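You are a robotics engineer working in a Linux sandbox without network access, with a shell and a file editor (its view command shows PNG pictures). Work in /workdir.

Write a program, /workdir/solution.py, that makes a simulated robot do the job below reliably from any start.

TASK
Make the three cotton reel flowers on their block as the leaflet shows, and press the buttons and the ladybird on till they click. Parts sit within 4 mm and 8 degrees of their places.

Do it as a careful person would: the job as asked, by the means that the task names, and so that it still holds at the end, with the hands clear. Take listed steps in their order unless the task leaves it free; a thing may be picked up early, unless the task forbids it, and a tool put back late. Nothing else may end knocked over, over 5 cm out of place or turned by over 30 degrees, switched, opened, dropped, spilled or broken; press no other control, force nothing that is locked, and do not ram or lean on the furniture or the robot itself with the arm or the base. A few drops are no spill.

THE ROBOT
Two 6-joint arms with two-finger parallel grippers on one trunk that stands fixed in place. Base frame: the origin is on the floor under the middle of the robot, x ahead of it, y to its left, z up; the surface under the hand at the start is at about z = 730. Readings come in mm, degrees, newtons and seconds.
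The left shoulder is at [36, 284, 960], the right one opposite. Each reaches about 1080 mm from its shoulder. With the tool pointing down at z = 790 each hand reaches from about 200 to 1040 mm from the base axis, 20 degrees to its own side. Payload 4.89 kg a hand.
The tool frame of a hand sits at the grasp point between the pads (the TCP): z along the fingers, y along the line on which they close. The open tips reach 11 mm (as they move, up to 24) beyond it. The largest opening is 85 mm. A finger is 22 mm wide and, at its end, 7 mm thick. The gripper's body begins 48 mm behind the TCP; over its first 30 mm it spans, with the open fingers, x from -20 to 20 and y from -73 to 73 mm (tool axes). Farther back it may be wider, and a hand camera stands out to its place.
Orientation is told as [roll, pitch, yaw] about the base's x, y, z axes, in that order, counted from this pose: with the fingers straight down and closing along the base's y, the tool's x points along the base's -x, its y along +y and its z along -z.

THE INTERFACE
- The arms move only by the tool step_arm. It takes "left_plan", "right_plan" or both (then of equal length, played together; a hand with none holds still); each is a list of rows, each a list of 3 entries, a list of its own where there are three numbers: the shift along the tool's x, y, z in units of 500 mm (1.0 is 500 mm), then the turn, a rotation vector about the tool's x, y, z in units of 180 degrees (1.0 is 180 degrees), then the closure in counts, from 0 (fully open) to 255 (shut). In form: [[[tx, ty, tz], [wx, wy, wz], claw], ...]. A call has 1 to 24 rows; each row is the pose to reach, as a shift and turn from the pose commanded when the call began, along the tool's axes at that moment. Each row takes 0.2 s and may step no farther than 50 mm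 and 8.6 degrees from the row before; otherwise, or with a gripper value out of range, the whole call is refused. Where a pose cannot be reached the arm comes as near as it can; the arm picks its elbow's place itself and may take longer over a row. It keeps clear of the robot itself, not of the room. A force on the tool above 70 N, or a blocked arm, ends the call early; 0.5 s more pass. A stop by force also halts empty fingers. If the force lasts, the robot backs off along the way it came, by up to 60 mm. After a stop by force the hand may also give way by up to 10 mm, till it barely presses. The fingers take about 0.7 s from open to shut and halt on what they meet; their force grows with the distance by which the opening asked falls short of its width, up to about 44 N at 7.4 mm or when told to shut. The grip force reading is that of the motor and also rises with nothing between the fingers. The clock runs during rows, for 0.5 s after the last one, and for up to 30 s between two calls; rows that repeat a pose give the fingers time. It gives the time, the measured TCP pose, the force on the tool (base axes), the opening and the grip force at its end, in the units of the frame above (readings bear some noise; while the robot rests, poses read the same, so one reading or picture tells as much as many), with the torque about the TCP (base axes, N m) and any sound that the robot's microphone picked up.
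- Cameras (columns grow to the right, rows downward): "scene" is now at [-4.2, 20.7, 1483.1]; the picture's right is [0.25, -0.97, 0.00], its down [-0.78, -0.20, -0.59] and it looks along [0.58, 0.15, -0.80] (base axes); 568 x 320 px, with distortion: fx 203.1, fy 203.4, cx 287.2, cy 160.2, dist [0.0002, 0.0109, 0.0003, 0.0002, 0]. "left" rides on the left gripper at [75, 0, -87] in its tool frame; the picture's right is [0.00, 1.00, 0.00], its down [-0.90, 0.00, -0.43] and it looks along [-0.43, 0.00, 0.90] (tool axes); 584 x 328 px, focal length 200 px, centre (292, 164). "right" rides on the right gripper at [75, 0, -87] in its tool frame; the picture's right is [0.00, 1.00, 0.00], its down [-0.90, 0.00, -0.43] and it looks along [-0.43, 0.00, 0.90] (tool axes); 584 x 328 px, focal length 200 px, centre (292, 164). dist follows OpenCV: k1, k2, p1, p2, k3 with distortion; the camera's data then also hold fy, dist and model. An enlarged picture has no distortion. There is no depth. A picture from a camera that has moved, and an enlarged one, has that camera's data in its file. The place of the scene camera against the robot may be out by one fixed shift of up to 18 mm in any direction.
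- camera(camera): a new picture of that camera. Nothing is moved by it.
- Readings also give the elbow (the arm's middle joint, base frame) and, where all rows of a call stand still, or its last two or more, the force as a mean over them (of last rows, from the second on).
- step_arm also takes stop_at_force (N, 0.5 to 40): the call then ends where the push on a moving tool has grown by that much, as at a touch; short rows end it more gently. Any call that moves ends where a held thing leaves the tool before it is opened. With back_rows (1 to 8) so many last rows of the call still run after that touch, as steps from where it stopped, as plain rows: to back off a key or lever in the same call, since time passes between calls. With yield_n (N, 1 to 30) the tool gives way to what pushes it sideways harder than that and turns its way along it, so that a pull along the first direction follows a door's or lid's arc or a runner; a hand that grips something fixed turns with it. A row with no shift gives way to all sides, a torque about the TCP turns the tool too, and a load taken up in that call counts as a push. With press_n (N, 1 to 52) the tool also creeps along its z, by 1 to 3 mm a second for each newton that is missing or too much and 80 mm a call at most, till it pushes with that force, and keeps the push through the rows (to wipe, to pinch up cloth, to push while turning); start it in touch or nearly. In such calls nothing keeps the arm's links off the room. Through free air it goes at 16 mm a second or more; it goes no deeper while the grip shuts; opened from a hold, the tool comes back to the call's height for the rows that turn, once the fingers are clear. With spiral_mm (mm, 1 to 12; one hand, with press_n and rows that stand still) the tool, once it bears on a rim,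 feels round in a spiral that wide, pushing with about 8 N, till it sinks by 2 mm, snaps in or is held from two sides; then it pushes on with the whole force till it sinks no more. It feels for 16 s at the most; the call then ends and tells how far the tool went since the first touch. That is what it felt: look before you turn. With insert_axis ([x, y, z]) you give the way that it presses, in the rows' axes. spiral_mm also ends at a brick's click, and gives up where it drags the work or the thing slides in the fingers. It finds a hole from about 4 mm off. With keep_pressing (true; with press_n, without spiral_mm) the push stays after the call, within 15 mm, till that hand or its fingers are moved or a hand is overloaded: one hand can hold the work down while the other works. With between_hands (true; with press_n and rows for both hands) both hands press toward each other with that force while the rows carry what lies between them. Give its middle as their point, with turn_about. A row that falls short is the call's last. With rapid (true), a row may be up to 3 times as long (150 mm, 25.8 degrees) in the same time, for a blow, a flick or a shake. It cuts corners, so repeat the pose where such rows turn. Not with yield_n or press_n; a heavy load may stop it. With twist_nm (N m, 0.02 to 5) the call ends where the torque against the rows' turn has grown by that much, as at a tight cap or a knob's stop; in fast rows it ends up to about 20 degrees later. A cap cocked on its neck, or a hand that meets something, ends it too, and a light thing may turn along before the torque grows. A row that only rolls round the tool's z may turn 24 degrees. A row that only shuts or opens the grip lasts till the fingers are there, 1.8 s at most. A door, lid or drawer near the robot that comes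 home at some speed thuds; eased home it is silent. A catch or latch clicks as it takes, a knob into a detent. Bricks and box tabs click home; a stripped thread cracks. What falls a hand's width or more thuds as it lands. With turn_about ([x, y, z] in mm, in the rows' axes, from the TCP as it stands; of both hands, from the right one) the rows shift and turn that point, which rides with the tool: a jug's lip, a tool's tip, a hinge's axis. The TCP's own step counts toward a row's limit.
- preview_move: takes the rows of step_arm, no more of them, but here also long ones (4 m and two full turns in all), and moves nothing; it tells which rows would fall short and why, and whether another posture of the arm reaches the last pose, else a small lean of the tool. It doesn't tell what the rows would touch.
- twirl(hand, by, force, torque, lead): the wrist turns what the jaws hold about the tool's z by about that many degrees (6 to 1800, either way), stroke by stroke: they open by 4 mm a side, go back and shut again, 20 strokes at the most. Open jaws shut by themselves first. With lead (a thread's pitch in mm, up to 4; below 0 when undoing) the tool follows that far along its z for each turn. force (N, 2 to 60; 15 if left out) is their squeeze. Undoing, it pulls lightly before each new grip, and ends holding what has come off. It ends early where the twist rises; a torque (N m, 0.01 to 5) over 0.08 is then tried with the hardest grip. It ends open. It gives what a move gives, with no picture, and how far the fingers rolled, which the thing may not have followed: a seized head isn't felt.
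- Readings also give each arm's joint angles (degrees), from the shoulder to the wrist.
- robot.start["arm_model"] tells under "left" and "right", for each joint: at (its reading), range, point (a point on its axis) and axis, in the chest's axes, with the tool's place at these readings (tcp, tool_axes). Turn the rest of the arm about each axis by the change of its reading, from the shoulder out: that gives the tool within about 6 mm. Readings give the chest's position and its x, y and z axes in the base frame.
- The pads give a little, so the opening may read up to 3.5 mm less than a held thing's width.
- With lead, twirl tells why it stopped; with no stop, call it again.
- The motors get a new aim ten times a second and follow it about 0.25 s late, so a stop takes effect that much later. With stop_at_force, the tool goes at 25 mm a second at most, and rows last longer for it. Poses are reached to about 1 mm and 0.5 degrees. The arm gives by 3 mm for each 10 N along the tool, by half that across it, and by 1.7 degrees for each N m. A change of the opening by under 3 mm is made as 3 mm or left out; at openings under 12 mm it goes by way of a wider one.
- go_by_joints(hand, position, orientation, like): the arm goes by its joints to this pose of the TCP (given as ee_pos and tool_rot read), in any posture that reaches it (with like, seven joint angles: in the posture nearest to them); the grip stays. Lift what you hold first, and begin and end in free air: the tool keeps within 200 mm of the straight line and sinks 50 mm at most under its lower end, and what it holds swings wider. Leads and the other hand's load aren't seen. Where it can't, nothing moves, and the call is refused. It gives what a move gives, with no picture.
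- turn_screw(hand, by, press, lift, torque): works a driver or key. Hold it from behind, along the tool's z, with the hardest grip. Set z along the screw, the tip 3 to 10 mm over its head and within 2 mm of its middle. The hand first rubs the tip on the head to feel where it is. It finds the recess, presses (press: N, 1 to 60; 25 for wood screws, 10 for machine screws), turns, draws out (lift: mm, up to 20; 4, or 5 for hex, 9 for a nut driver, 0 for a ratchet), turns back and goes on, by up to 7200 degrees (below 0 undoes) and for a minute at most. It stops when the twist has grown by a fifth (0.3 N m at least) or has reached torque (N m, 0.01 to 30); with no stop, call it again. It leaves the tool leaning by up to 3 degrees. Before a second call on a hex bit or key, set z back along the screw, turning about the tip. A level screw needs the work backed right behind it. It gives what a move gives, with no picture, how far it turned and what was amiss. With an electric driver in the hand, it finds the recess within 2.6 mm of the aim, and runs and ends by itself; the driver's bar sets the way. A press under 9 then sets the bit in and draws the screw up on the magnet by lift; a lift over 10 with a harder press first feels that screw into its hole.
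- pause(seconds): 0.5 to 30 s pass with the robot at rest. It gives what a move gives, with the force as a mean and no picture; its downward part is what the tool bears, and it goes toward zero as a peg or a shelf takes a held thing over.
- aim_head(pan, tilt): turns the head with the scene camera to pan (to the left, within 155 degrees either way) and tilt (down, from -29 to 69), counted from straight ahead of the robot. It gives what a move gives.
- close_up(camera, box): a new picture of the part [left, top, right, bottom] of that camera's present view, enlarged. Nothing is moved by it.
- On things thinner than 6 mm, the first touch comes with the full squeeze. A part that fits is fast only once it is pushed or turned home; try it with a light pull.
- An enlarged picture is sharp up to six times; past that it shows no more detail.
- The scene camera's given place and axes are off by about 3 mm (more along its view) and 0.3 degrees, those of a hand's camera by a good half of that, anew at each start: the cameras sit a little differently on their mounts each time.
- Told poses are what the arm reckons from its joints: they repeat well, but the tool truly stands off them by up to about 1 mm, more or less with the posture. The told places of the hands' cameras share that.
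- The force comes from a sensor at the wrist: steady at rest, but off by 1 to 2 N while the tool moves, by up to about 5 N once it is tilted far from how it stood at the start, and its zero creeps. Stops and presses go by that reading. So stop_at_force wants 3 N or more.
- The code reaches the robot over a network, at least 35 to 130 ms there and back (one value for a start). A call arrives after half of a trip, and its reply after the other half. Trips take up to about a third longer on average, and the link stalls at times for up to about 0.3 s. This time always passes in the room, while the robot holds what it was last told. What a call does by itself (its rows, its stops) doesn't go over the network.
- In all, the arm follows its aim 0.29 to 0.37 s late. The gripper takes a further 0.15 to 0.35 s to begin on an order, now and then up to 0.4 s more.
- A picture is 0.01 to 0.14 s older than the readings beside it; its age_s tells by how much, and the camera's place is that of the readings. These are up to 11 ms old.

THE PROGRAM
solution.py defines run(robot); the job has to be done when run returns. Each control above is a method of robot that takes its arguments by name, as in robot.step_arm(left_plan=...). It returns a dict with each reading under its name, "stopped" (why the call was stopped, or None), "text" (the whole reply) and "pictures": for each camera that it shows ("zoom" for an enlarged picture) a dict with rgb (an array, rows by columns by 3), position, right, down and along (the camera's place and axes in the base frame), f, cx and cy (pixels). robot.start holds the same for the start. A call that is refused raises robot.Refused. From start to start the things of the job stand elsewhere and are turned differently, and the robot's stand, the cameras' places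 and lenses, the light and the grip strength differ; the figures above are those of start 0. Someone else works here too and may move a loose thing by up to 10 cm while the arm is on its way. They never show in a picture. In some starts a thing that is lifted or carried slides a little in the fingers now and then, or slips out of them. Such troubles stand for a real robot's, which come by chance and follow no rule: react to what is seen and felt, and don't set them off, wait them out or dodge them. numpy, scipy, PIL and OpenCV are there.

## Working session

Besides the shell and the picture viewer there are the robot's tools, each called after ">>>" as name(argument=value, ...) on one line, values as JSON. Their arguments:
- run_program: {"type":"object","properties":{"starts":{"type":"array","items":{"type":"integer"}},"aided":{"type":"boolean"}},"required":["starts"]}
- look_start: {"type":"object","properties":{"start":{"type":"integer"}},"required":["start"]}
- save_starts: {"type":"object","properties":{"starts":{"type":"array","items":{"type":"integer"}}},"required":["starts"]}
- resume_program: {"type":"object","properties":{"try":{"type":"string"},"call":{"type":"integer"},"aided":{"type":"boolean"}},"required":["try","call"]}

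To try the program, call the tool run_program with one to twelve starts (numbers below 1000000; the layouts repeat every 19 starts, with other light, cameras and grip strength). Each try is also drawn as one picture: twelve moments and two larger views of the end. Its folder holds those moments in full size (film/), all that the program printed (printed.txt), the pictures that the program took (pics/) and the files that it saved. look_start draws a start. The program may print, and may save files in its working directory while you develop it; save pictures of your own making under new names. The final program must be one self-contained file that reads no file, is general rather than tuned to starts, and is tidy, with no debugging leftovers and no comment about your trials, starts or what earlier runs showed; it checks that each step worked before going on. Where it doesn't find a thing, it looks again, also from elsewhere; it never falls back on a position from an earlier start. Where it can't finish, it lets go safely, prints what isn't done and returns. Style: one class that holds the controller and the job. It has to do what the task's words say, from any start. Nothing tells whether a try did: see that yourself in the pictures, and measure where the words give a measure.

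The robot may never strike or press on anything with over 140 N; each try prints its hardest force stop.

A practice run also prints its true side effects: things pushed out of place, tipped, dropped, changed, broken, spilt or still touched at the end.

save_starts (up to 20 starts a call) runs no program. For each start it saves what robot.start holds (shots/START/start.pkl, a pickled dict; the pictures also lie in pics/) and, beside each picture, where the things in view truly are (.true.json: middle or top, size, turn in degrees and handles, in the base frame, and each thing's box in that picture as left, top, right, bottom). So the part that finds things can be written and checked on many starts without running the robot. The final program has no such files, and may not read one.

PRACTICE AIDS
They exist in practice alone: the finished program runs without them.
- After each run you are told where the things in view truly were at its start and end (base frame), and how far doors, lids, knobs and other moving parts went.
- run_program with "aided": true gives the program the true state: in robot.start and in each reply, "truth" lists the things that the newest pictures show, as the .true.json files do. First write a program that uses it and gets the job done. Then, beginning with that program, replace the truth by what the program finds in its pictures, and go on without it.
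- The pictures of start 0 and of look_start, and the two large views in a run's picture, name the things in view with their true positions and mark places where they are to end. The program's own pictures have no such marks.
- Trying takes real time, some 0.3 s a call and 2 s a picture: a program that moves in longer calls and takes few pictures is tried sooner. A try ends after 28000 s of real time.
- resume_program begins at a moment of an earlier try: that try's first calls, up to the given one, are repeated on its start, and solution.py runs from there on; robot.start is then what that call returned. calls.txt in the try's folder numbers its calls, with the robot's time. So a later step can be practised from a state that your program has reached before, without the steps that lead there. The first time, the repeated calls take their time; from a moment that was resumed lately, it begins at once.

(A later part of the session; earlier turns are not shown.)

```bash
cd /workdir && ls && wc -l src/*.py && cat src/a_geo.py
```

```text
__pycache__
all_truth.txt
build.sh
cal.py
cal0.pkl
cal2.py
cal3.py
dev0.py
dev1.py
dv.py
fit_button.pkl
fit_cotton.pkl
fit_orange tin.pkl
fit_tin.pkl
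g2.py
geo.py
lg.sh
main.py
mont.py
o1.txt
o2.txt
pics
runs
shots
solution.py
src
src_v1
src_v2
start0
t_col.py
t_ex.py
t_fit.py
t_grip.py
t_leaf.py
t_or.py
t_plan.py
t_shape.py
t_sur.py
vlib.py
   254 src/a_geo.py
   447 src/b_vis.py
   833 src/c_job.py
    70 src/collect.py
   160 src/core0.py
   112 src/hook.py
    36 src/t1.py
   166 src/vis0.py
    86 src/vis1.py
    82 src/vis2.py
  2246 total
"""Builds the three cotton reel flowers on their block, in the order of the leaflet.

Lengths are in mm and angles in degrees. A pose is a 4 x 4 matrix in the base frame. A part's frame has its
origin in the middle of its underside and z along its axis; the block's frame lies in the middle of its top.
"""
import itertools
from types import SimpleNamespace as Record

import cv2
import numpy as np
from scipy import ndimage
from scipy.optimize import least_squares
from scipy.spatial.transform import Rotation

# The robot.
SIDES = {"left": 1.0, "right": -1.0}
WIDE = 85.0
UP = np.array([0.0, 0.0, 1.0])
DOWN = np.diag([-1.0, 1.0, -1.0, 1.0])
CAMERA_PLACE = np.array([75.0, 0.0, -87.3])
CAMERA_TILT = -25.463

# Where a thing lies in the tool's frame while it is looked at, with an empty and with a full hand.
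AROUND = np.array([(65, 80, 70), (-20, 0, 70), (65, -80, 70)], float)
PAST = np.array([(55, 75, 70), (55, -75, 70)], float)

# The kit.
BLOCK_HEIGHT, BOARD_HEIGHT, RACK_HEIGHT, STEM_FOOT = 36.0, 8.0, 34.0, 13.0
HOLE_DEPTH, PIN_LENGTH, HUB_HEIGHT, SNAP_TRAVEL = 24.0, 19.0, 12.0, 1.3
PEG = (41.0, -24.0)
CLICKING = ("button", "ladybird")
FLOWERS = ((-82.0, "short", 114.0, "pink", 6), (0.0, "long", 169.0, "purple", 8), (82.0, "medium", 141.0, "orange", 7))
LEAVES = np.array([(f[0] + x, y, 0) for f in FLOWERS for x, y in ((-17.6, 21.1), (15.7, 22.8), (-13.4, -23.8))])
LEAFLET = np.array([(0, -210, 0), (0, 210, 0), (135, 210, 265), (135, -210, 265)], float)
TABLE_TOP = np.array([(x, y, 10) for x in (-350, 240) for y in (-520, 650)], float)
FAR_WALL, LEFT_WALL = 206.0, 595.0
HEADROOM = 210.0  # below this height over the table, the fingers may meet a stem
BOARD = np.array([(x, y, BOARD_HEIGHT) for x, y in ((-140, -100), (-140, 100), (140, 100), (140, -100))])

# Colours are points (log red/green, log blue/green); each hue is a range of directions and a least distance.
WOOD = np.array([0.23, -0.29])
HUES = {"purple": (38, 85, 0.35), "pink": (5, 38, 0.4), "red": (-25, 3, 0.7), "orange": (-66, -35, 0.72),
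        "yellow": (-97, -68, 0.6), "green": (-160, -100, 0.2)}
OWN, TIMBER, DARK, UNSEEN = 1, 2, 3, 9
BLEED = 0.25  # how far a picture may well show a colour beyond its true edge


# ---------------------------------------------------------------- geometry

def norm(vector):
    return np.linalg.norm(vector, axis=-1)


def unit(vector):
    return vector / np.maximum(norm(vector), 1e-9)[..., None]


def shift(x=0.0, y=0.0, z=0.0):
    pose = np.eye(4)
    pose[:3, 3] = x, y, z
    return pose


def turn(x=0.0, y=0.0, z=0.0):
    pose = np.eye(4)
    pose[:3, :3] = Rotation.from_rotvec([x, y, z], degrees=True).as_matrix()
    return pose


def carry(pose, points):
    return np.asarray(points, float) @ pose[:3, :3].T + pose[:3, 3]


def inverse(pose):
    return np.linalg.inv(pose)


def wrap(angle, period=360.0):
    return (angle + period / 2) % period - period / 2


def rotvec(pose):
    return Rotation.from_matrix(pose[:3, :3]).as_rotvec(degrees=True)


def tilt_to(axis):
    """The level rotation vector that tips the vertical over to an axis."""
    return unit(np.cross(UP, axis + 1e-7)) * np.degrees(np.arccos(np.clip(axis[2], -1, 1)))


def split(pose):
    """An orientation as a level tilt that follows a yaw."""
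    tilt = tilt_to(pose[:3, 2])
    rest = turn(*-tilt) @ pose
    return tilt, np.degrees(np.arctan2(rest[1, 0], rest[0, 0]))


def upright(pose):
    return shift(*pose[:3, 3]) @ turn(z=split(pose)[1])


def tool(point, yaw, lean=0.0):
    """A tool pose that points down; a lean takes the wrist toward the yaw's direction and raises the camera."""
    return shift(*point) @ turn(z=yaw) @ turn(y=lean) @ DOWN


def ranked(options):
    """The items of (cost, item) pairs that have a finite cost, cheapest first."""
    return sorted((option for option in options if np.isfinite(option[0])), key=lambda option: option[0])


def fingertip(opening):
    """How far the fingertips reach beyond the TCP."""
    return np.sqrt(57.15 ** 2 - (opening / 2 - 6) ** 2) - 32.85


def hand_spheres(opening):
    """The gripper with its camera as rows of x, y, z, radius in the tool's frame."""
    tip, face = fingertip(opening), opening / 2
    finger = [(x, face + y, tip, 0.7) for x in (-11, 0, 11) for y in (0, 7)]
    finger += [(x, face + 3.5, tip - z, 4.5) for x in (-7.5, 0, 7.5) for z in (4, 12, 22, 32)]
    finger += [(x, face + y, tip - z, r) for x in (-5, 5) for y, z, r in ((8, 19, 9), (12, 33, 12))]
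    finger += [(x, face + y, tip - z, 15) for x in (-8, 8) for y, z in ((20, 50), (4, 52))]
    finger += [(x, y, z, 18) for x in (-6, 6) for y, z in ((face / 2 + 40, tip - 72), (56, -78), (22, -64))]
    spheres = [(x, side * y, z, r) for x, y, z, r in finger for side in (-1, 1)]
    spheres += [(0, 0, -63, 18)] + [(0, 0, z, 43) for z in (-106, -130, -160, -190)]
    spheres += [(80, 0, -98, 23), (55, 0, -100, 15)] + [(-41, 0, z, 23) for z in (-88, -104)]
    return np.array(spheres, float)


def prism(pose, top, radius=0.0, half_x=0.0, half_y=0.0):
    """An obstacle that rises from the floor: a rectangle, grown by a radius."""
    yaw = np.arctan2(pose[1, 0], pose[0, 0])
    return [pose[0, 3], pose[1, 3], np.cos(yaw), np.sin(yaw), half_x, half_y, radius, top]


def gaps(points, prisms):
    """The distance from each point to the nearest prism."""
    x, y, cos, sin, half_x, half_y, radius, top = np.transpose(prisms)
    dx, dy = points[:, :1] - x, points[:, 1:2] - y
    aside = np.hypot(np.maximum(abs(dx * cos + dy * sin) - half_x, 0), np.maximum(abs(dy * cos - dx * sin) - half_y, 0))
    return np.hypot(np.maximum(aside - radius, 0), np.maximum(points[:, 2:] - top, 0)).min(1)


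MOUNT = shift(*CAMERA_PLACE) @ turn(y=CAMERA_TILT) @ turn(z=90)


# ---------------------------------------------------------------- the parts

def solid(points, label=OWN, plane=None):
    """A convex piece of a part; one with a plane is hidden by the main body from behind that plane."""
    return Record(points=np.array(points, float), label=label, plane=plane)


def lathe(profile, count=32):
    angles = np.linspace(0, 2 * np.pi, count, endpoint=False)
    return np.array([(r * np.cos(a), r * np.sin(a), z) for r, z in profile for a in angles])


def facing(z, sign):
    return np.array([0, 0, sign, -sign * z], float)


def bore(radius, z, sign):
    return solid(lathe([(radius, z)], 20), DARK, facing(z, sign))


def ball(centre, radius):
    return lathe([(radius * np.cos(a), radius * np.sin(a)) for a in np.radians(np.arange(-75, 76, 25))], 12) + centre


def hold(width, height, depth, lean=0.0, side=0.0, cost=0.0):
    """A grip in the part's frame that puts its axis, at a height, so deep behind the fingertips."""
    pose = tool((0, 0, height), 0, lean) @ shift(x=-side, z=depth - fingertip(width))
    return Record(pose=pose, width=width, lean=lean, cost=cost)


def side_holds(width, height, leans, depths):
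    """Grips with the corners of the fingers, for a part that lies on its side or back."""
    return [hold(width, height, depth, sign * lean, side, 3 + 6 / (1 + depth) + abs(side) / 5)
            for lean in leans for sign in (1, -1) for depth in depths for side in (-5, 0, 5)]


def button_shape():
    solids = [solid(lathe([(11, 0), (11, 8.9), (9.7, 10.4)])), bore(2.7, 0, -1)]
    return Record(kind="button", colour="yellow", solids=solids, radius=11, height=10.5, period=0, spacing=1.0,
                  area=490, breadth=22, standoff=35, play=(0.4, 3), holds=[hold(22, 5, 3), hold(22, 5, 1, cost=3)],
                  turning=side_holds(22, 5, range(18, 140, 8), (0, 2, 5)))


def ladybird_shape():
    profile = np.array([(12.2, 0), (12.3, 6.1), (11, 8.9), (9.05, 11.9), (4.8, 14.35)])
    head = ball((0, -10.6, 4.8), 4.6)
    head = head[norm(head[:, :2]) > np.interp(head[:, 2], profile[:, 1], profile[:, 0]) - 0.6]
    solids = [solid(lathe(profile)), solid(head, DARK, np.array([0, -0.95, 0.3, -13])), bore(2.7, 0, -1)]
    for x, y, z in ((4.9, -3.6, 13.6), (8.8, 1.6, 12.3), (4.4, 6.4, 12.95)):
        for spot in np.array([(x, y, z), (-x, y, z)]):
            normal = unit(spot + UP)
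            solids.append(solid(ball(spot, 1.45), DARK, np.r_[normal, -normal @ spot]))
    return Record(kind="ladybird", colour="red", solids=solids, radius=12.5, height=14.5, period=360, spacing=1.0,
                  area=470, breadth=25, standoff=35, play=(0.8, 1.5), holds=[hold(25, 5, 3), hold(25, 5, 1.5, cost=3)],
                  turning=side_holds(25, 4, range(18, 140, 8), (0, 2, 5)))


def flower_shape(colour, count):
    widths = np.array([0.6, 0.92, 1, 0.75, 0.21]) * {6: 6.8, 7: 6.2, 8: 5.8}[count]
    petal = [(r, side * w, z) for r, w, z in zip((8, 13, 18, 24, 29), widths, (1.5, 1.4, 1.9, 3.2, 5.2)) for side in (-1, 1)]
    solids = [solid(carry(turn(z=360 * k / count), petal)) for k in range(count)]
    solids += [solid(lathe([(8.1, 0), (8.1, HUB_HEIGHT)], 20)), bore(2.8, HUB_HEIGHT, 1), bore(2.8, 0, -1)]
    return Record(kind="flower", colour=colour, solids=solids, radius=29, height=HUB_HEIGHT, period=360 / count,
                  spacing=1.5, area=1200, breadth=49, standoff=35, play=(1.5, 1.5),
                  holds=[hold(16, 9, 3.2), hold(16, 9, 2, 12, cost=4), hold(16, 9, 2, -12, cost=4)],
                  turning=side_holds(56, 5, range(108, 140, 6), (2, 4)))


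def reel_shape(colour):
    solids = [solid(lathe([(14.6, 4), (14.6, 36)])),
              solid(lathe([(16, 36), (16, 40)]), TIMBER, facing(36, 1)), bore(4.4, 38.3, 1),
              solid(lathe([(16, 0), (16, 4)]), TIMBER, facing(4, -1)), bore(4.4, 1.7, -1)]
    holds = [hold(31, 27, depth, lean, cost=abs(lean - 58) / 6 + (13 - depth) / 4) for lean in (52, 58, 66) for depth in (13, 8)]
    return Record(kind="reel", colour=colour, solids=solids, radius=16, height=40, period=0, spacing=1.3,
                  area=600, breadth=28, standoff=50, play=(1, 1.5), holds=holds, turning=side_holds(31, 20, (45, 55), (8,)))


def stem_shape(length):
    shoulder = length - PIN_LENGTH
    solids = [solid(lathe([(4, 0), (4, shoulder)], 20)),
              solid(lathe([(2.5, shoulder), (2.5, length - 1.5), (1.5, length)], 20), TIMBER, facing(shoulder, 1))]
    holds = [hold(8, length - 36, 18)] + side_holds(8, length - 45, (56, 64, 72), (0, 1.5))
    return Record(kind="stem", colour="green", solids=solids, radius=4, height=length, period=0, spacing=1.2,
                  standoff=70, play=(0.3, 1), holds=holds, turning=[])


def leaflet_steps():
    """The parts in the order of fitting: each with its seat on the block, how far above the seat it
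    starts to engage, and the part that shows where that is."""
    def part(name, shape, seat, entry, guide=None):
        return Record(name=name, shape=shape, seat=seat, entry=entry, guide=guide, placed=False, done=False,
                      askew=False, loose=shape.kind in CLICKING, tries=0, trims=0, tried=[])
    columns = []
    for x, size, length, colour, petals in FLOWERS:
        tip = length - HOLE_DEPTH
        stem = part(f"{size} stem", stem_shape(length), shift(x, 0, -HOLE_DEPTH), HOLE_DEPTH)
        reel = part(f"{colour} reel", reel_shape(colour), shift(x), tip, stem)
        flower = part(f"{colour} flower", flower_shape(colour, petals), shift(x, 0, tip - PIN_LENGTH), PIN_LENGTH, stem)
        stub = PIN_LENGTH - HUB_HEIGHT
        button = part(f"button on the {colour} flower", button_shape(), shift(x, 0, tip - stub), stub, flower)
        columns.append((stem, reel, flower, button))
    return [part("ladybird", ladybird_shape(), shift(*PEG), 6.0)] + [part for step in zip(*columns) for part in step]


def middle_of(shape, pose):
    return carry(pose, (0, 0, shape.height / 2))
```

```bash
cd /workdir && cat src/b_vis.py
```

```text
# ---------------------------------------------------------------- pictures

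def camera_of(picture):
    pose = shift(*picture["position"])
    pose[:3, :3] = Rotation.from_matrix(np.c_[picture["right"], picture["down"], picture["along"]]).as_matrix()
    return Record(pose=pose, focal=picture["f"], centre=np.array([picture["cx"], picture["cy"]]) - 0.5)


def make_view(picture):
    """A picture as log brightness and log colour ratios, with its camera."""
    logs = np.log(cv2.GaussianBlur(picture["rgb"].astype(np.float32), (0, 0), 0.9) + 5)
    return Record(**vars(camera_of(picture)), light=logs.mean(2), tint=logs[..., ::2] - logs[..., 1:2], maps={})


def depth_of(view, points):
    return (points - view.pose[:3, 3]) @ view.pose[:3, 2]


def project(view, points):
    local = (points - view.pose[:3, 3]) @ view.pose[:3, :3]
    return local[..., :2] / np.maximum(local[..., 2:], 1) * view.focal + view.centre


def rays(view, pixels):
    flat = (np.asarray(pixels, float) - view.centre) / view.focal
    return unit(np.concatenate([flat, np.ones_like(flat[..., :1])], -1) @ view.pose[:3, :3].T)


def at_height(view, pixels, height):
    along, eye = rays(view, pixels), view.pose[:3, 3]
    return eye + along * (height - eye[2]) / np.minimum(along[..., 2:], -0.02)


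def meeting_point(views, pixels):
    across = [np.eye(3) - np.outer(ray, ray) for ray in map(rays, views, pixels)]
    return np.linalg.solve(sum(across), sum(a @ view.pose[:3, 3] for a, view in zip(across, views)))


def sample(image, pixels):
    return ndimage.map_coordinates(image, [pixels[..., 1], pixels[..., 0]], order=1, mode="nearest")


def blank(image, view, points):
    cv2.fillConvexPoly(image, cv2.convexHull(np.clip(project(view, points), -4000, 4000).astype(np.int32)), 0)


def colour_cast(views):
    """By how much the wood in the middle of these views differs from its true colour."""
    tints = np.concatenate([view.tint[60:220, 150:430].reshape(-1, 2) for view in views])
    wood = tints[(tints[:, 0] > 0.1) & (tints[:, 1] < -0.1)]
    return (np.median(wood, 0) - WOOD if len(wood) else np.zeros(2)).astype(np.float32)


def likeness(view, colour):
    """Positive where a view shows the colour."""
    if colour not in view.maps:
        low, high, least = HUES[colour]
        low, high = np.radians([low, high])
        red, blue = view.tint[..., 0], view.tint[..., 1]
        if colour == "orange":  # wood in shadow comes close to orange
            least = np.interp(view.light, (3.0, 4.0, 4.5, 5.0), (0.88, 0.79, 0.6, 0.5))
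        sides = np.minimum(blue * np.cos(low) - red * np.sin(low), red * np.sin(high) - blue * np.cos(high))
        view.maps[colour] = np.minimum(np.hypot(red, blue) - least, 3 * sides).astype(np.float32)
    return view.maps[colour]


def clumps(view, colour, height, free=True, gap=0.0):
    """The patches of a colour, joined across small gaps, measured as if they lay at a height."""
    strength = likeness(view, colour)
    mask = (strength > 0) & (np.asarray(free) > 0)
    drop = view.pose[2, 3] - height
    if gap:
        mask = ndimage.binary_opening(mask, np.ones((2, 2)))
    labels = ndimage.label(ndimage.maximum_filter(mask, 2 * int(gap * view.focal / drop / 2) + 1))[0] * mask
    found = []
    for number, box in enumerate(ndimage.find_objects(labels), 1):
        pixels = np.argwhere(labels[box] == number)[:, ::-1] + (box[1].start, box[0].start)
        if len(pixels) < 10:
            continue
        points = at_height(view, pixels, height)
        areas = depth_of(view, points) ** 3 / view.focal ** 2 / drop
        middle = areas @ points / areas.sum()
        across = unit(np.cross(UP, middle - view.pose[:3, 3] + 1e-6))
        found.append(Record(view=view, colour=colour, points=points, middle=middle, pixel=project(view, middle),
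                            area=areas.sum(), breadth=np.ptp(points @ across),
                            box=cv2.minAreaRect(points[:, :2].astype(np.float32)),
                            vivid=np.percentile(strength[pixels[:, 1], pixels[:, 0]], 90),
                            cut=pixels.min() == 0 or (pixels.max(0) + 1 == mask.shape[::-1]).any()))
    return found


# ---------------------------------------------------------------- the block and the room

def whole_leaves(view, height):
    """The leaves painted on the block that a close view shows in full."""
    leaves = [leaf for leaf in clumps(view, "green", height) if 85 < leaf.area < 140 and max(leaf.box[1]) < 30 and not leaf.cut]
    usual = np.percentile([leaf.area for leaf in leaves] or [1], 65)
    return [leaf for leaf in leaves if abs(leaf.area / usual - 1) < 0.07]


def match_leaves(leaves, known=None, slack=4.0):
    """The block pose that explains most of these leaves, and about how many it explains. The pattern nearly
    repeats itself, so a known pose is only given up for a clearly better one that faces the same way."""
    spots = np.array([complex(*leaf.middle[:2]) for leaf in leaves] or [np.inf])
    model = LEAVES[:, 0] + 1j * LEAVES[:, 1]

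    def explained(middle, spin):
        return np.maximum(1 - (abs((middle + spin * model)[:, None] - spots).min(1) / slack / 2) ** 2, 0).sum()

    best, most, bar = known, 0, 0
    if known is not None:
        most = explained(complex(*known[:2, 3]), complex(*known[:2, 0]))
        bar = most + 1.8
    for (a, b), (c, d) in itertools.product(itertools.combinations(spots, 2), itertools.permutations(model, 2)):
        if abs(c - d) > 60 and abs(abs(a - b) - abs(c - d)) < slack:
            spin = np.exp(1j * np.angle((a - b) / (c - d)))
            middle = (a + b - spin * (c + d)) / 2
            score = explained(middle, spin)
            if score > bar and (known is None or (spin / complex(*known[:2, 0])).real > 0):
                best = shift(middle.real, middle.imag, leaves[0].middle[2]) @ turn(z=np.degrees(np.angle(spin)))
                most = bar = score
    return best, most


def pair_leaves(leaves, block, slack):
    """Each leaf that lies near one of the block's, with that one's place on the block."""
    distances = [norm(carry(block, LEAVES) - leaf.middle) for leaf in leaves]
    return [(leaf, LEAVES[d.argmin()]) for leaf, d in zip(leaves, distances) if d.min() < slack]


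def leaf_misses(pairs, block):
    return np.ravel([(at_height(leaf.view, leaf.pixel, block[2, 3]) - carry(block, place))[:2] for leaf, place in pairs])


def mosaic(tiles, table, grain=1.5):
    """Joins views taken from one place into a single one that looks straight down."""
    pose = shift(*tiles[0].pose[:3, 3]) @ turn(z=-90) @ turn(x=180)
    view = Record(pose=pose, focal=(pose[2, 3] - table) / grain, centre=np.zeros(2), maps={})
    view.centre = -project(view, np.array([1000, 880, table]))
    points = at_height(view, np.dstack(np.meshgrid(np.arange(1400 // grain), np.arange(800 // grain))), table)
    joined, best = np.zeros(points.shape, np.float32), np.zeros(points.shape[:2])
    for tile in tiles:
        pixels = project(tile, points).astype(np.float32)
        margin = np.minimum(pixels, np.array(tile.light.shape[::-1]) - 1 - pixels).min(2)
        better = margin > best
        joined[better] = cv2.remap(np.dstack([tile.light, tile.tint]), pixels, None, cv2.INTER_LINEAR)[better]
        best = np.maximum(best, margin)
    view.light, view.tint = joined[..., 0], joined[..., 1:]
    return view


def paleness(view):
    """+1 on paper and boards, -1 on wood, 0 where it is too dark to tell."""
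    return (np.clip((0.2 - view.tint @ unit(WOOD)) / 0.1, -1, 1) * (view.light > 3.3)).astype(np.float32)


def border(corners, counts, inset):
    """Points so far inside a flat outline, so many along each of its sides."""
    sides = zip(corners, np.roll(corners, -1, 0), np.roll(corners, -2, 0), counts)
    return np.vstack([np.linspace(a, b, count + 2)[1:-1] + inset * unit(c - b) for a, b, c, count in sides])


def best_placing(view, image, inner, outer, xs, ys, table):
    """The level pose at which an image is highest at the inner points and lowest at the outer ones."""
    points = np.vstack([inner, outer])
    signs = np.r_[np.ones(len(inner)) / len(inner), -np.ones(len(outer)) / len(outer)]
    axes = xs, ys, np.arange(-12, 13, 4)
    for blur, step in ((4, 2.5), (1.5, 0.8), (1, 0)):
        x, y, yaw = (grid.reshape(-1, 1) for grid in np.meshgrid(*axes))
        level = (points[:, 0] + 1j * points[:, 1]) * np.exp(1j * np.radians(yaw)) + x + 1j * y
        world = np.dstack([level.real, level.imag, np.broadcast_to(points[:, 2] + table, level.shape)])
        k = (sample(cv2.GaussianBlur(image, (0, 0), blur), project(view, world)) @ signs).argmax()
        axes = [values[k, 0] + np.arange(-4, 5) * step * scale for values, scale in ((x, 1), (y, 1), (yaw, 0.4))]
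    return shift(x[k, 0], y[k, 0], table) @ turn(z=yaw[k, 0])


def find_leaflet(view, table):
    """The pose of the middle of the leaflet's lower edge."""
    foot = np.vstack([LEAFLET[:2], LEAFLET[[1, 0]] + 0.35 * (LEAFLET[2] - LEAFLET[1])])
    inner = np.vstack([border(foot, (16, 7, 0, 7), 5), border(foot, (10, 0, 0, 0), 45)])
    outer = border(foot, (16, 7, 0, 7), -5)
    return best_placing(view, paleness(view), inner, outer, np.arange(450, 860, 8), np.arange(-150, 450, 8), table)


def find_boards(view, leaflet):
    image = paleness(view)
    blank(image, view, carry(leaflet, LEAFLET))
    inner = np.vstack([border(BOARD, (7, 9, 7, 9), 6), border(BOARD, (3, 3, 3, 3), 50)])
    outer = border(BOARD, (7, 9, 7, 9), -6)
    x, y, table = leaflet[:3, 3]
    return [best_placing(view, image, inner, outer, np.arange(x - 270, x - 20, 8), y + side * np.arange(150, 420, 8), table)
            for side in SIDES.values()]


def table_mask(view, leaflet):
    """Where a view shows the table, less the leaflet."""
    outside = np.ones(view.light.shape, np.uint8)
    blank(outside, view, carry(leaflet, TABLE_TOP))
    mask = 1 - outside
    blank(mask, view, carry(leaflet, LEAFLET * (1, 1.02, 1) - (4, 0, 0)))
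    return mask


def size_up(clump, table):
    """Gives a clump its rough middle, its length if it is a stem, and the prism that keeps the hand off it."""
    view, eye = clump.view, clump.view.pose[:3, 3]
    (x, y), (long, short), angle = clump.box
    lying = shift(x, y) @ turn(z=angle), 4, long / 2, short / 2
    clump.foot, clump.length = None, max(long, short) + PIN_LENGTH
    if clump.area > 4000:
        clump.prism = prism(lying[0], table + 70, *lying[1:])
    elif clump.colour == "green":
        points = at_height(view, project(view, clump.points), table + RACK_HEIGHT)
        spans = norm((points - eye)[:, :2])
        clump.prism = prism(lying[0], table + 20, *lying[1:])
        if clump.breadth < 16:  # it points away from the camera, as an upright thing does
            clump.foot = points[spans < spans.min() + 8].mean(0)
            top = eye[2] - (eye[2] - clump.foot[2]) * (spans.min() + 8) / spans.max() + PIN_LENGTH
            clump.length = top - (clump.foot[2] - 20)
            clump.middle = np.r_[clump.foot[:2], (top + clump.foot[2]) / 2]
            clump.prism = prism(shift(*clump.foot), top + 8, 10)
    elif clump.colour not in ("red", "yellow") and clump.breadth < 37:
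        clump.middle = at_height(view, clump.pixel, table + 22)
        clump.prism = prism(shift(*clump.middle), table + 52, 24)
    else:
        clump.prism = prism(shift(*clump.middle), table + 28, max(clump.breadth / 2 + 6, 15))
    return clump


def covers(clump, point):
    """Whether a clump lies over a point, as its view shows them."""
    return norm(project(clump.view, clump.points) - project(clump.view, point)).min() < 7


def unlikeness(clump, shape):
    """How badly a clump suits a shape; up to about 1 for the part itself."""
    if clump.colour != shape.colour or clump.area > 4000:
        return np.inf
    if shape.kind == "stem":
        return abs(clump.length - shape.height) / 14
    return abs(np.log(clump.area / shape.area)) + 2 * abs(np.log(max(clump.breadth, 1) / shape.breadth))


# ---------------------------------------------------------------- fitting parts to pictures

def draw(shape, pose, view, scale=1.0):
    """Paints a shape's labels as the view would show them; also gives each solid's outline."""
    eye = np.r_[carry(inverse(pose), view.pose[:3, 3]), 1]
    behind = [piece.plane is not None and piece.plane @ eye < 0 for piece in shape.solids]
    order = [p for p, b in zip(shape.solids, behind) if b][::-1] + [p for p, b in zip(shape.solids, behind) if not b]
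    labels, outlines = np.zeros((np.array(view.light.shape) * scale).astype(int), np.uint8), []
    for piece in order:
        pixels = (project(view, carry(pose, piece.points)) + 0.5) * scale - 0.5
        hull = cv2.convexHull(pixels.astype(np.float32), returnPoints=False)[:, 0]
        cv2.fillConvexPoly(labels, np.round(np.clip(pixels[hull], -4000, 4000) * 16).astype(np.int32), piece.label, shift=4)
        outlines.append((piece.label, piece.points[hull]))
    return labels, outlines


def outline_points(shape, pose, view):
    """Points on a shape's visible outlines: their pixels, outward normals and the labels on either side."""
    labels, outlines = draw(shape, pose, view)
    points, onward, inner = [], [], []
    for label, loop in outlines:
        loop = np.vstack([loop, loop[:1]])
        length = np.r_[0, np.cumsum(norm(np.diff(loop, axis=0)))]
        marks = np.arange(0.5, length[-1] - 0.5, shape.spacing)
        before, here, after = (np.stack([np.interp(marks + d, length, c) for c in loop.T], 1) for d in (-0.4, 0, 0.4))
        points.append(here)
        onward.append(here + after - before)
        inner.append(np.full(len(marks), label))
    points, onward, inner = np.vstack(points), np.vstack(onward), np.concatenate(inner)
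    pixels = project(view, carry(pose, points))
    normal = unit(project(view, carry(pose, onward)) - pixels) @ [[0, -1], [1, 0]]
    inside, outer = (ndimage.map_coordinates(labels, (pixels + d * normal).T[::-1], order=0, cval=UNSEEN) for d in (-1.6, 2.2))
    keep = (inside == inner) & (outer != inner) & (outer != UNSEEN)
    return [values[keep] for values in (points, pixels, normal, inner, outer)]


def find_edges(shape, pose, view, reach):
    """Pairs the outline points with the nearest edge of the right kind in the picture."""
    points, pixels, normal, inner, outer = outline_points(shape, pose, view)
    if not len(points):
        return None
    size = np.maximum(depth_of(view, carry(pose, points)), 20) / view.focal
    span, rim = np.ceil((reach + 1.5) / np.median(size)) + 1, int(1.5 / np.median(size))
    steps = np.arange(-span, span + 0.1, 0.5)
    track = pixels[:, None] + steps[:, None] * normal[:, None]
    own = sample(likeness(view, shape.colour), track)
    profiles = -own, sample(view.light, track), sample(view.tint[..., 0], track), sample(view.tint[..., 1], track)
    fading, light, red, blue = (6 * ndimage.gaussian_filter1d(p, 1.5, order=1, mode="nearest") for p in profiles)
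    change = np.sqrt(light ** 2 / 3 + red ** 2 + blue ** 2)
    behind, beyond = (ndimage.maximum_filter1d(own, 2 * rim + 1, origin=origin) > -0.05 for origin in (rim, -rim))
    leaving, entering = (np.sqrt(change * np.clip(sign * fading, 0, change)) for sign in (1, -1))
    strength = np.select([(inner == OWN)[:, None], (inner == DARK)[:, None], (outer == OWN)[:, None]],
                         [leaving * behind, light / 2, entering * beyond], change)
    peak = (strength * np.exp(-0.5 * (steps * size[:, None] / reach) ** 2))[:, 3:-3].argmax(1) + 3
    left, top, right = (strength[np.arange(len(peak)), peak + d] for d in (-2, 0, 2))
    offset = steps[peak] + np.clip((right - left) / np.maximum(4 * top - 2 * left - 2 * right, 1e-6), -1, 1)
    return Record(view=view, points=points, normal=normal * size[:, None], found=pixels + offset[:, None] * normal,
                  weight=np.clip(top / 0.12 - 0.3, 0, 1), coloured=inner == OWN)


def edge_misses(edges, pose, bleed=0.0):
    """How far each outline point lies outside its edge, where the colour bleeds outward by so much."""
    return np.concatenate([((project(e.view, carry(pose, e.points)) - e.found) * e.normal).sum(1) + bleed * e.coloured
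                           for e in edges])


def refine(shape, pose, views, reach=3.0, spread=(20, 20, 20, 60, 60, 60), pivot=None, start=(0,) * 6):
    """Moves a pose till the shape's outlines lie on the pictures' edges; gives it with the share of them that do.
    The spread says how far it may well be off, along and about the pivot's axes, and the start where to begin."""
    pivot = pose @ shift(z=shape.height / 2) if pivot is None else pivot
    rest, change, prior = inverse(pivot) @ pose, np.r_[start, 0.0], 1.0 / np.square([*spread, BLEED])

    def moved(by):
        return pivot @ shift(*by[:3]) @ turn(*by[3:6]) @ rest

    def misses(by):
        return edge_misses(edges, moved(by), by[6])

    for within in np.geomspace(reach, 0.5, 5 if reach <= 3 else 7):
        edges = [e for e in (find_edges(shape, moved(change), view, within) for view in views) if e]
        if not edges:
            return pose, 0.0
        weight = np.concatenate([e.weight for e in edges])
        for _ in range(4):
            error = misses(change)
            slope = np.stack([misses(change + 0.01 * d) - error for d in np.eye(7)], 1) / 0.01
            trusted = slope.T * weight / (1 + (4 * error / within) ** 2)
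            change = change - np.linalg.solve(trusted @ slope + np.diag(prior), trusted @ error + prior * change)
    return moved(change), float(np.mean(weight * (abs(misses(change)) < 0.45)))


def contrast(view, inner, outer):
    """How much a view's colour at some points differs from that at others."""
    layers = view.light, view.tint[..., 0], view.tint[..., 1]
    return norm(np.array([np.median(sample(layer, project(view, inner))) - np.median(sample(layer, project(view, outer)))
                          for layer in layers]))


def hole_below(shape, pose, views):
    """Positive if a button's hole is in the face that this pose takes for its underside."""
    votes = 0.0
    for view, (z, sign) in itertools.product(views, ((0, -1), (shape.height, 1))):
        slant = sign * unit(view.pose[:3, 3] - carry(pose, z * UP)) @ pose[:3, 2]
        centre, ring = (carry(pose, lathe([(radius, z)])) for radius in (1.2, 5))
        votes += sign * max(slant - 0.15, 0) * (0.3 - contrast(view, centre, ring))
    return votes


def pin_contrast(shape, pose, views):
    """How clearly the views show a pin where this pose of a stem has it."""
    pin = carry(pose, np.outer(shape.height - np.arange(3, PIN_LENGTH - 5), UP))
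    sides = [6 * unit(np.cross(pose[:3, 2], view.pose[:3, 3] - pin[0])) for view in views]
    return sum(min(contrast(view, pin, pin + side), contrast(view, pin, pin - side)) for view, side in zip(views, sides))


def patch(shape, view, near, scale):
    """The mask of the shape's colour round a place, reduced by a scale."""
    mask = cv2.resize(likeness(view, shape.colour), None, fx=scale, fy=scale, interpolation=cv2.INTER_AREA) > 0
    labels, count = ndimage.label(mask)
    if not count:
        return None
    numbers = np.arange(1, count + 1)
    middles = np.array(ndimage.center_of_mass(mask, labels, numbers))[:, ::-1]
    reach = np.hypot(shape.radius, shape.height / 2) * scale * view.focal / depth_of(view, near)
    nearness = np.exp(-(norm(middles - project(view, near) * scale) / reach) ** 2)
    chief = np.argmax(ndimage.sum(mask, labels, numbers) * nearness)
    return np.isin(labels, numbers[norm(middles - middles[chief]) < reach])


def search(shape, views, near, scale=0.3):
    """Finds the pose of a compact part from several views, whichever way it lies; gives it with its quality."""
    showing = [(view, mask) for view in views for mask in [patch(shape, view, near, scale)] if mask is not None]
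    if len(showing) < 2:
        return None, 0.0
    largest = max(mask.sum() for _, mask in showing)
    showing.sort(key=lambda pair: -pair[1].sum())
    coloured, masks = zip(*showing[:2], *(pair for pair in showing[2:] if pair[1].sum() > largest / 5))
    middles = [np.argwhere(mask).mean(0)[::-1] for mask in masks]
    middle = meeting_point(coloured, [(m + 0.5) / scale - 0.5 for m in middles])

    def overlap(pose):
        shares, aims = [], []
        for view, mask, seen in zip(coloured, masks, middles):
            pixels = np.argwhere(draw(shape, pose, view, scale)[0] == OWN)[:, ::-1]
            slide = seen - pixels.mean(0) if len(pixels) else np.zeros(2)
            common = sample(mask.astype(np.float32), pixels + slide).sum()
            shares.append(common / (len(pixels) + mask.sum() - common))
            aims.append(project(view, middle_of(shape, pose)) + slide / scale)
        return np.mean(shares), shift(*meeting_point(coloured, aims) - middle_of(shape, pose)) @ pose

    def best_spin(pose, step):
        return max((overlap(pose @ turn(z=spin)) for spin in np.arange(0, shape.period or 1, step)), key=lambda o: o[0])

    results = []
    tilts = {"reel": (20, 90), "flower": (20, 162, 180), "button": (35, 90, 145, 180), "ladybird": (32, 90, 150, 180)}
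    for tilt in (0,) + tilts[shape.kind]:
        headings = range(0, 360 if tilt % 180 else 1, 20 if tilt == 90 else 45)
        guesses = [shift(*middle) @ turn(z=heading) @ turn(y=tilt) @ shift(z=-shape.height / 2) for heading in headings]
        pose = max((best_spin(guess, min(shape.period / 5, 30) or 1) for guess in guesses), key=lambda o: o[0])[1]
        pose, share = refine(shape, pose, views)
        if shape.kind == "ladybird":
            pose, share = refine(shape, best_spin(pose, 10)[1], views)
        results.append((pose, share * overlap(pose)[0]))
    pose, quality = max(results, key=lambda result: result[1])
    if shape.kind == "button" and hole_below(shape, pose, views) < 0:
        pose = refine(shape, pose @ shift(z=shape.height) @ turn(y=180), views)[0]
    return pose, quality


def trace_stem(shape, views, near, table, grain=2.5):
    """Finds a standing or lying stem as the space that is green in every view; gives its pose and quality."""
    axes = [np.arange(-90, 91, grain) + near[0], np.arange(-90, 91, grain) + near[1], np.arange(0, 200, grain) + table]
    points = np.stack(np.meshgrid(*axes, indexing="ij"), -1)
    green = np.all([sample(np.pad(likeness(view, "green"), 1), project(view, points) + 1) > 0 for view in views], 0)
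    labels, count = ndimage.label(green, np.ones((3, 3, 3)))
    bodies = [body for body in (points[labels == n] for n in range(1, count + 1)) if norm(np.ptp(body, axis=0)) > 45]
    if not bodies:
        return None, 0.0
    body = min(bodies, key=lambda b: norm(b - near).min())
    middle = body.mean(0)
    axis = np.linalg.svd(body - middle, full_matrices=False)[2][0]
    results = []
    for way in (axis, -axis):
        shoulder = middle + way * (((body - middle) @ way).max() - 5 * abs(way[2]))
        pose = shift(*shoulder) @ turn(*tilt_to(way)) @ shift(z=PIN_LENGTH - shape.height)
        if way[2] > 0.97 and abs(pose[2, 3] - table - STEM_FOOT) < 11:  # it stands in a hole, which hides its foot
            pose = shift(z=table + STEM_FOOT - pose[2, 3]) @ pose
            return refine(shape, pose, views, 5.0, (20, 20, 0.2, 60, 60, 0.01))
        rough = refine(shape, pose, views, 6.0)[0]
        pose, share = max((refine(shape, rough @ shift(z=z), views) for z in (0, -6, 6)), key=lambda fit: fit[1])
        results.append((pose, share * (abs(((body - pose[:3, 3]) @ way).min()) < 13)))
    return max(results, key=lambda result: pin_contrast(shape, result[0], views))


def fit_held(shape, pose, grip, view):
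    """The pose of a held part and its share. It may have turned between the pads, or slid along its axis."""
    pinch = np.clip(carry(grip, (0, 0, 15))[2], 0, shape.height)
    pivot = pose @ turn(z=np.degrees(np.arctan2(-grip[0, 1], grip[1, 1]))) @ shift(z=pinch)
    spread = shape.play[0], 1, shape.play[1], 0.4, 1, 12 if shape.period else 0.01
    starts = itertools.product((0, 3.5, -3.5), (0, 15, -15) if shape.period else (0,))
    fits = [refine(shape, pose, [view], 2.5, spread, pivot, (0, 0, z, 0, 0, spin)) for z, spin in starts]
    return max(fits, key=lambda fit: fit[1])
```

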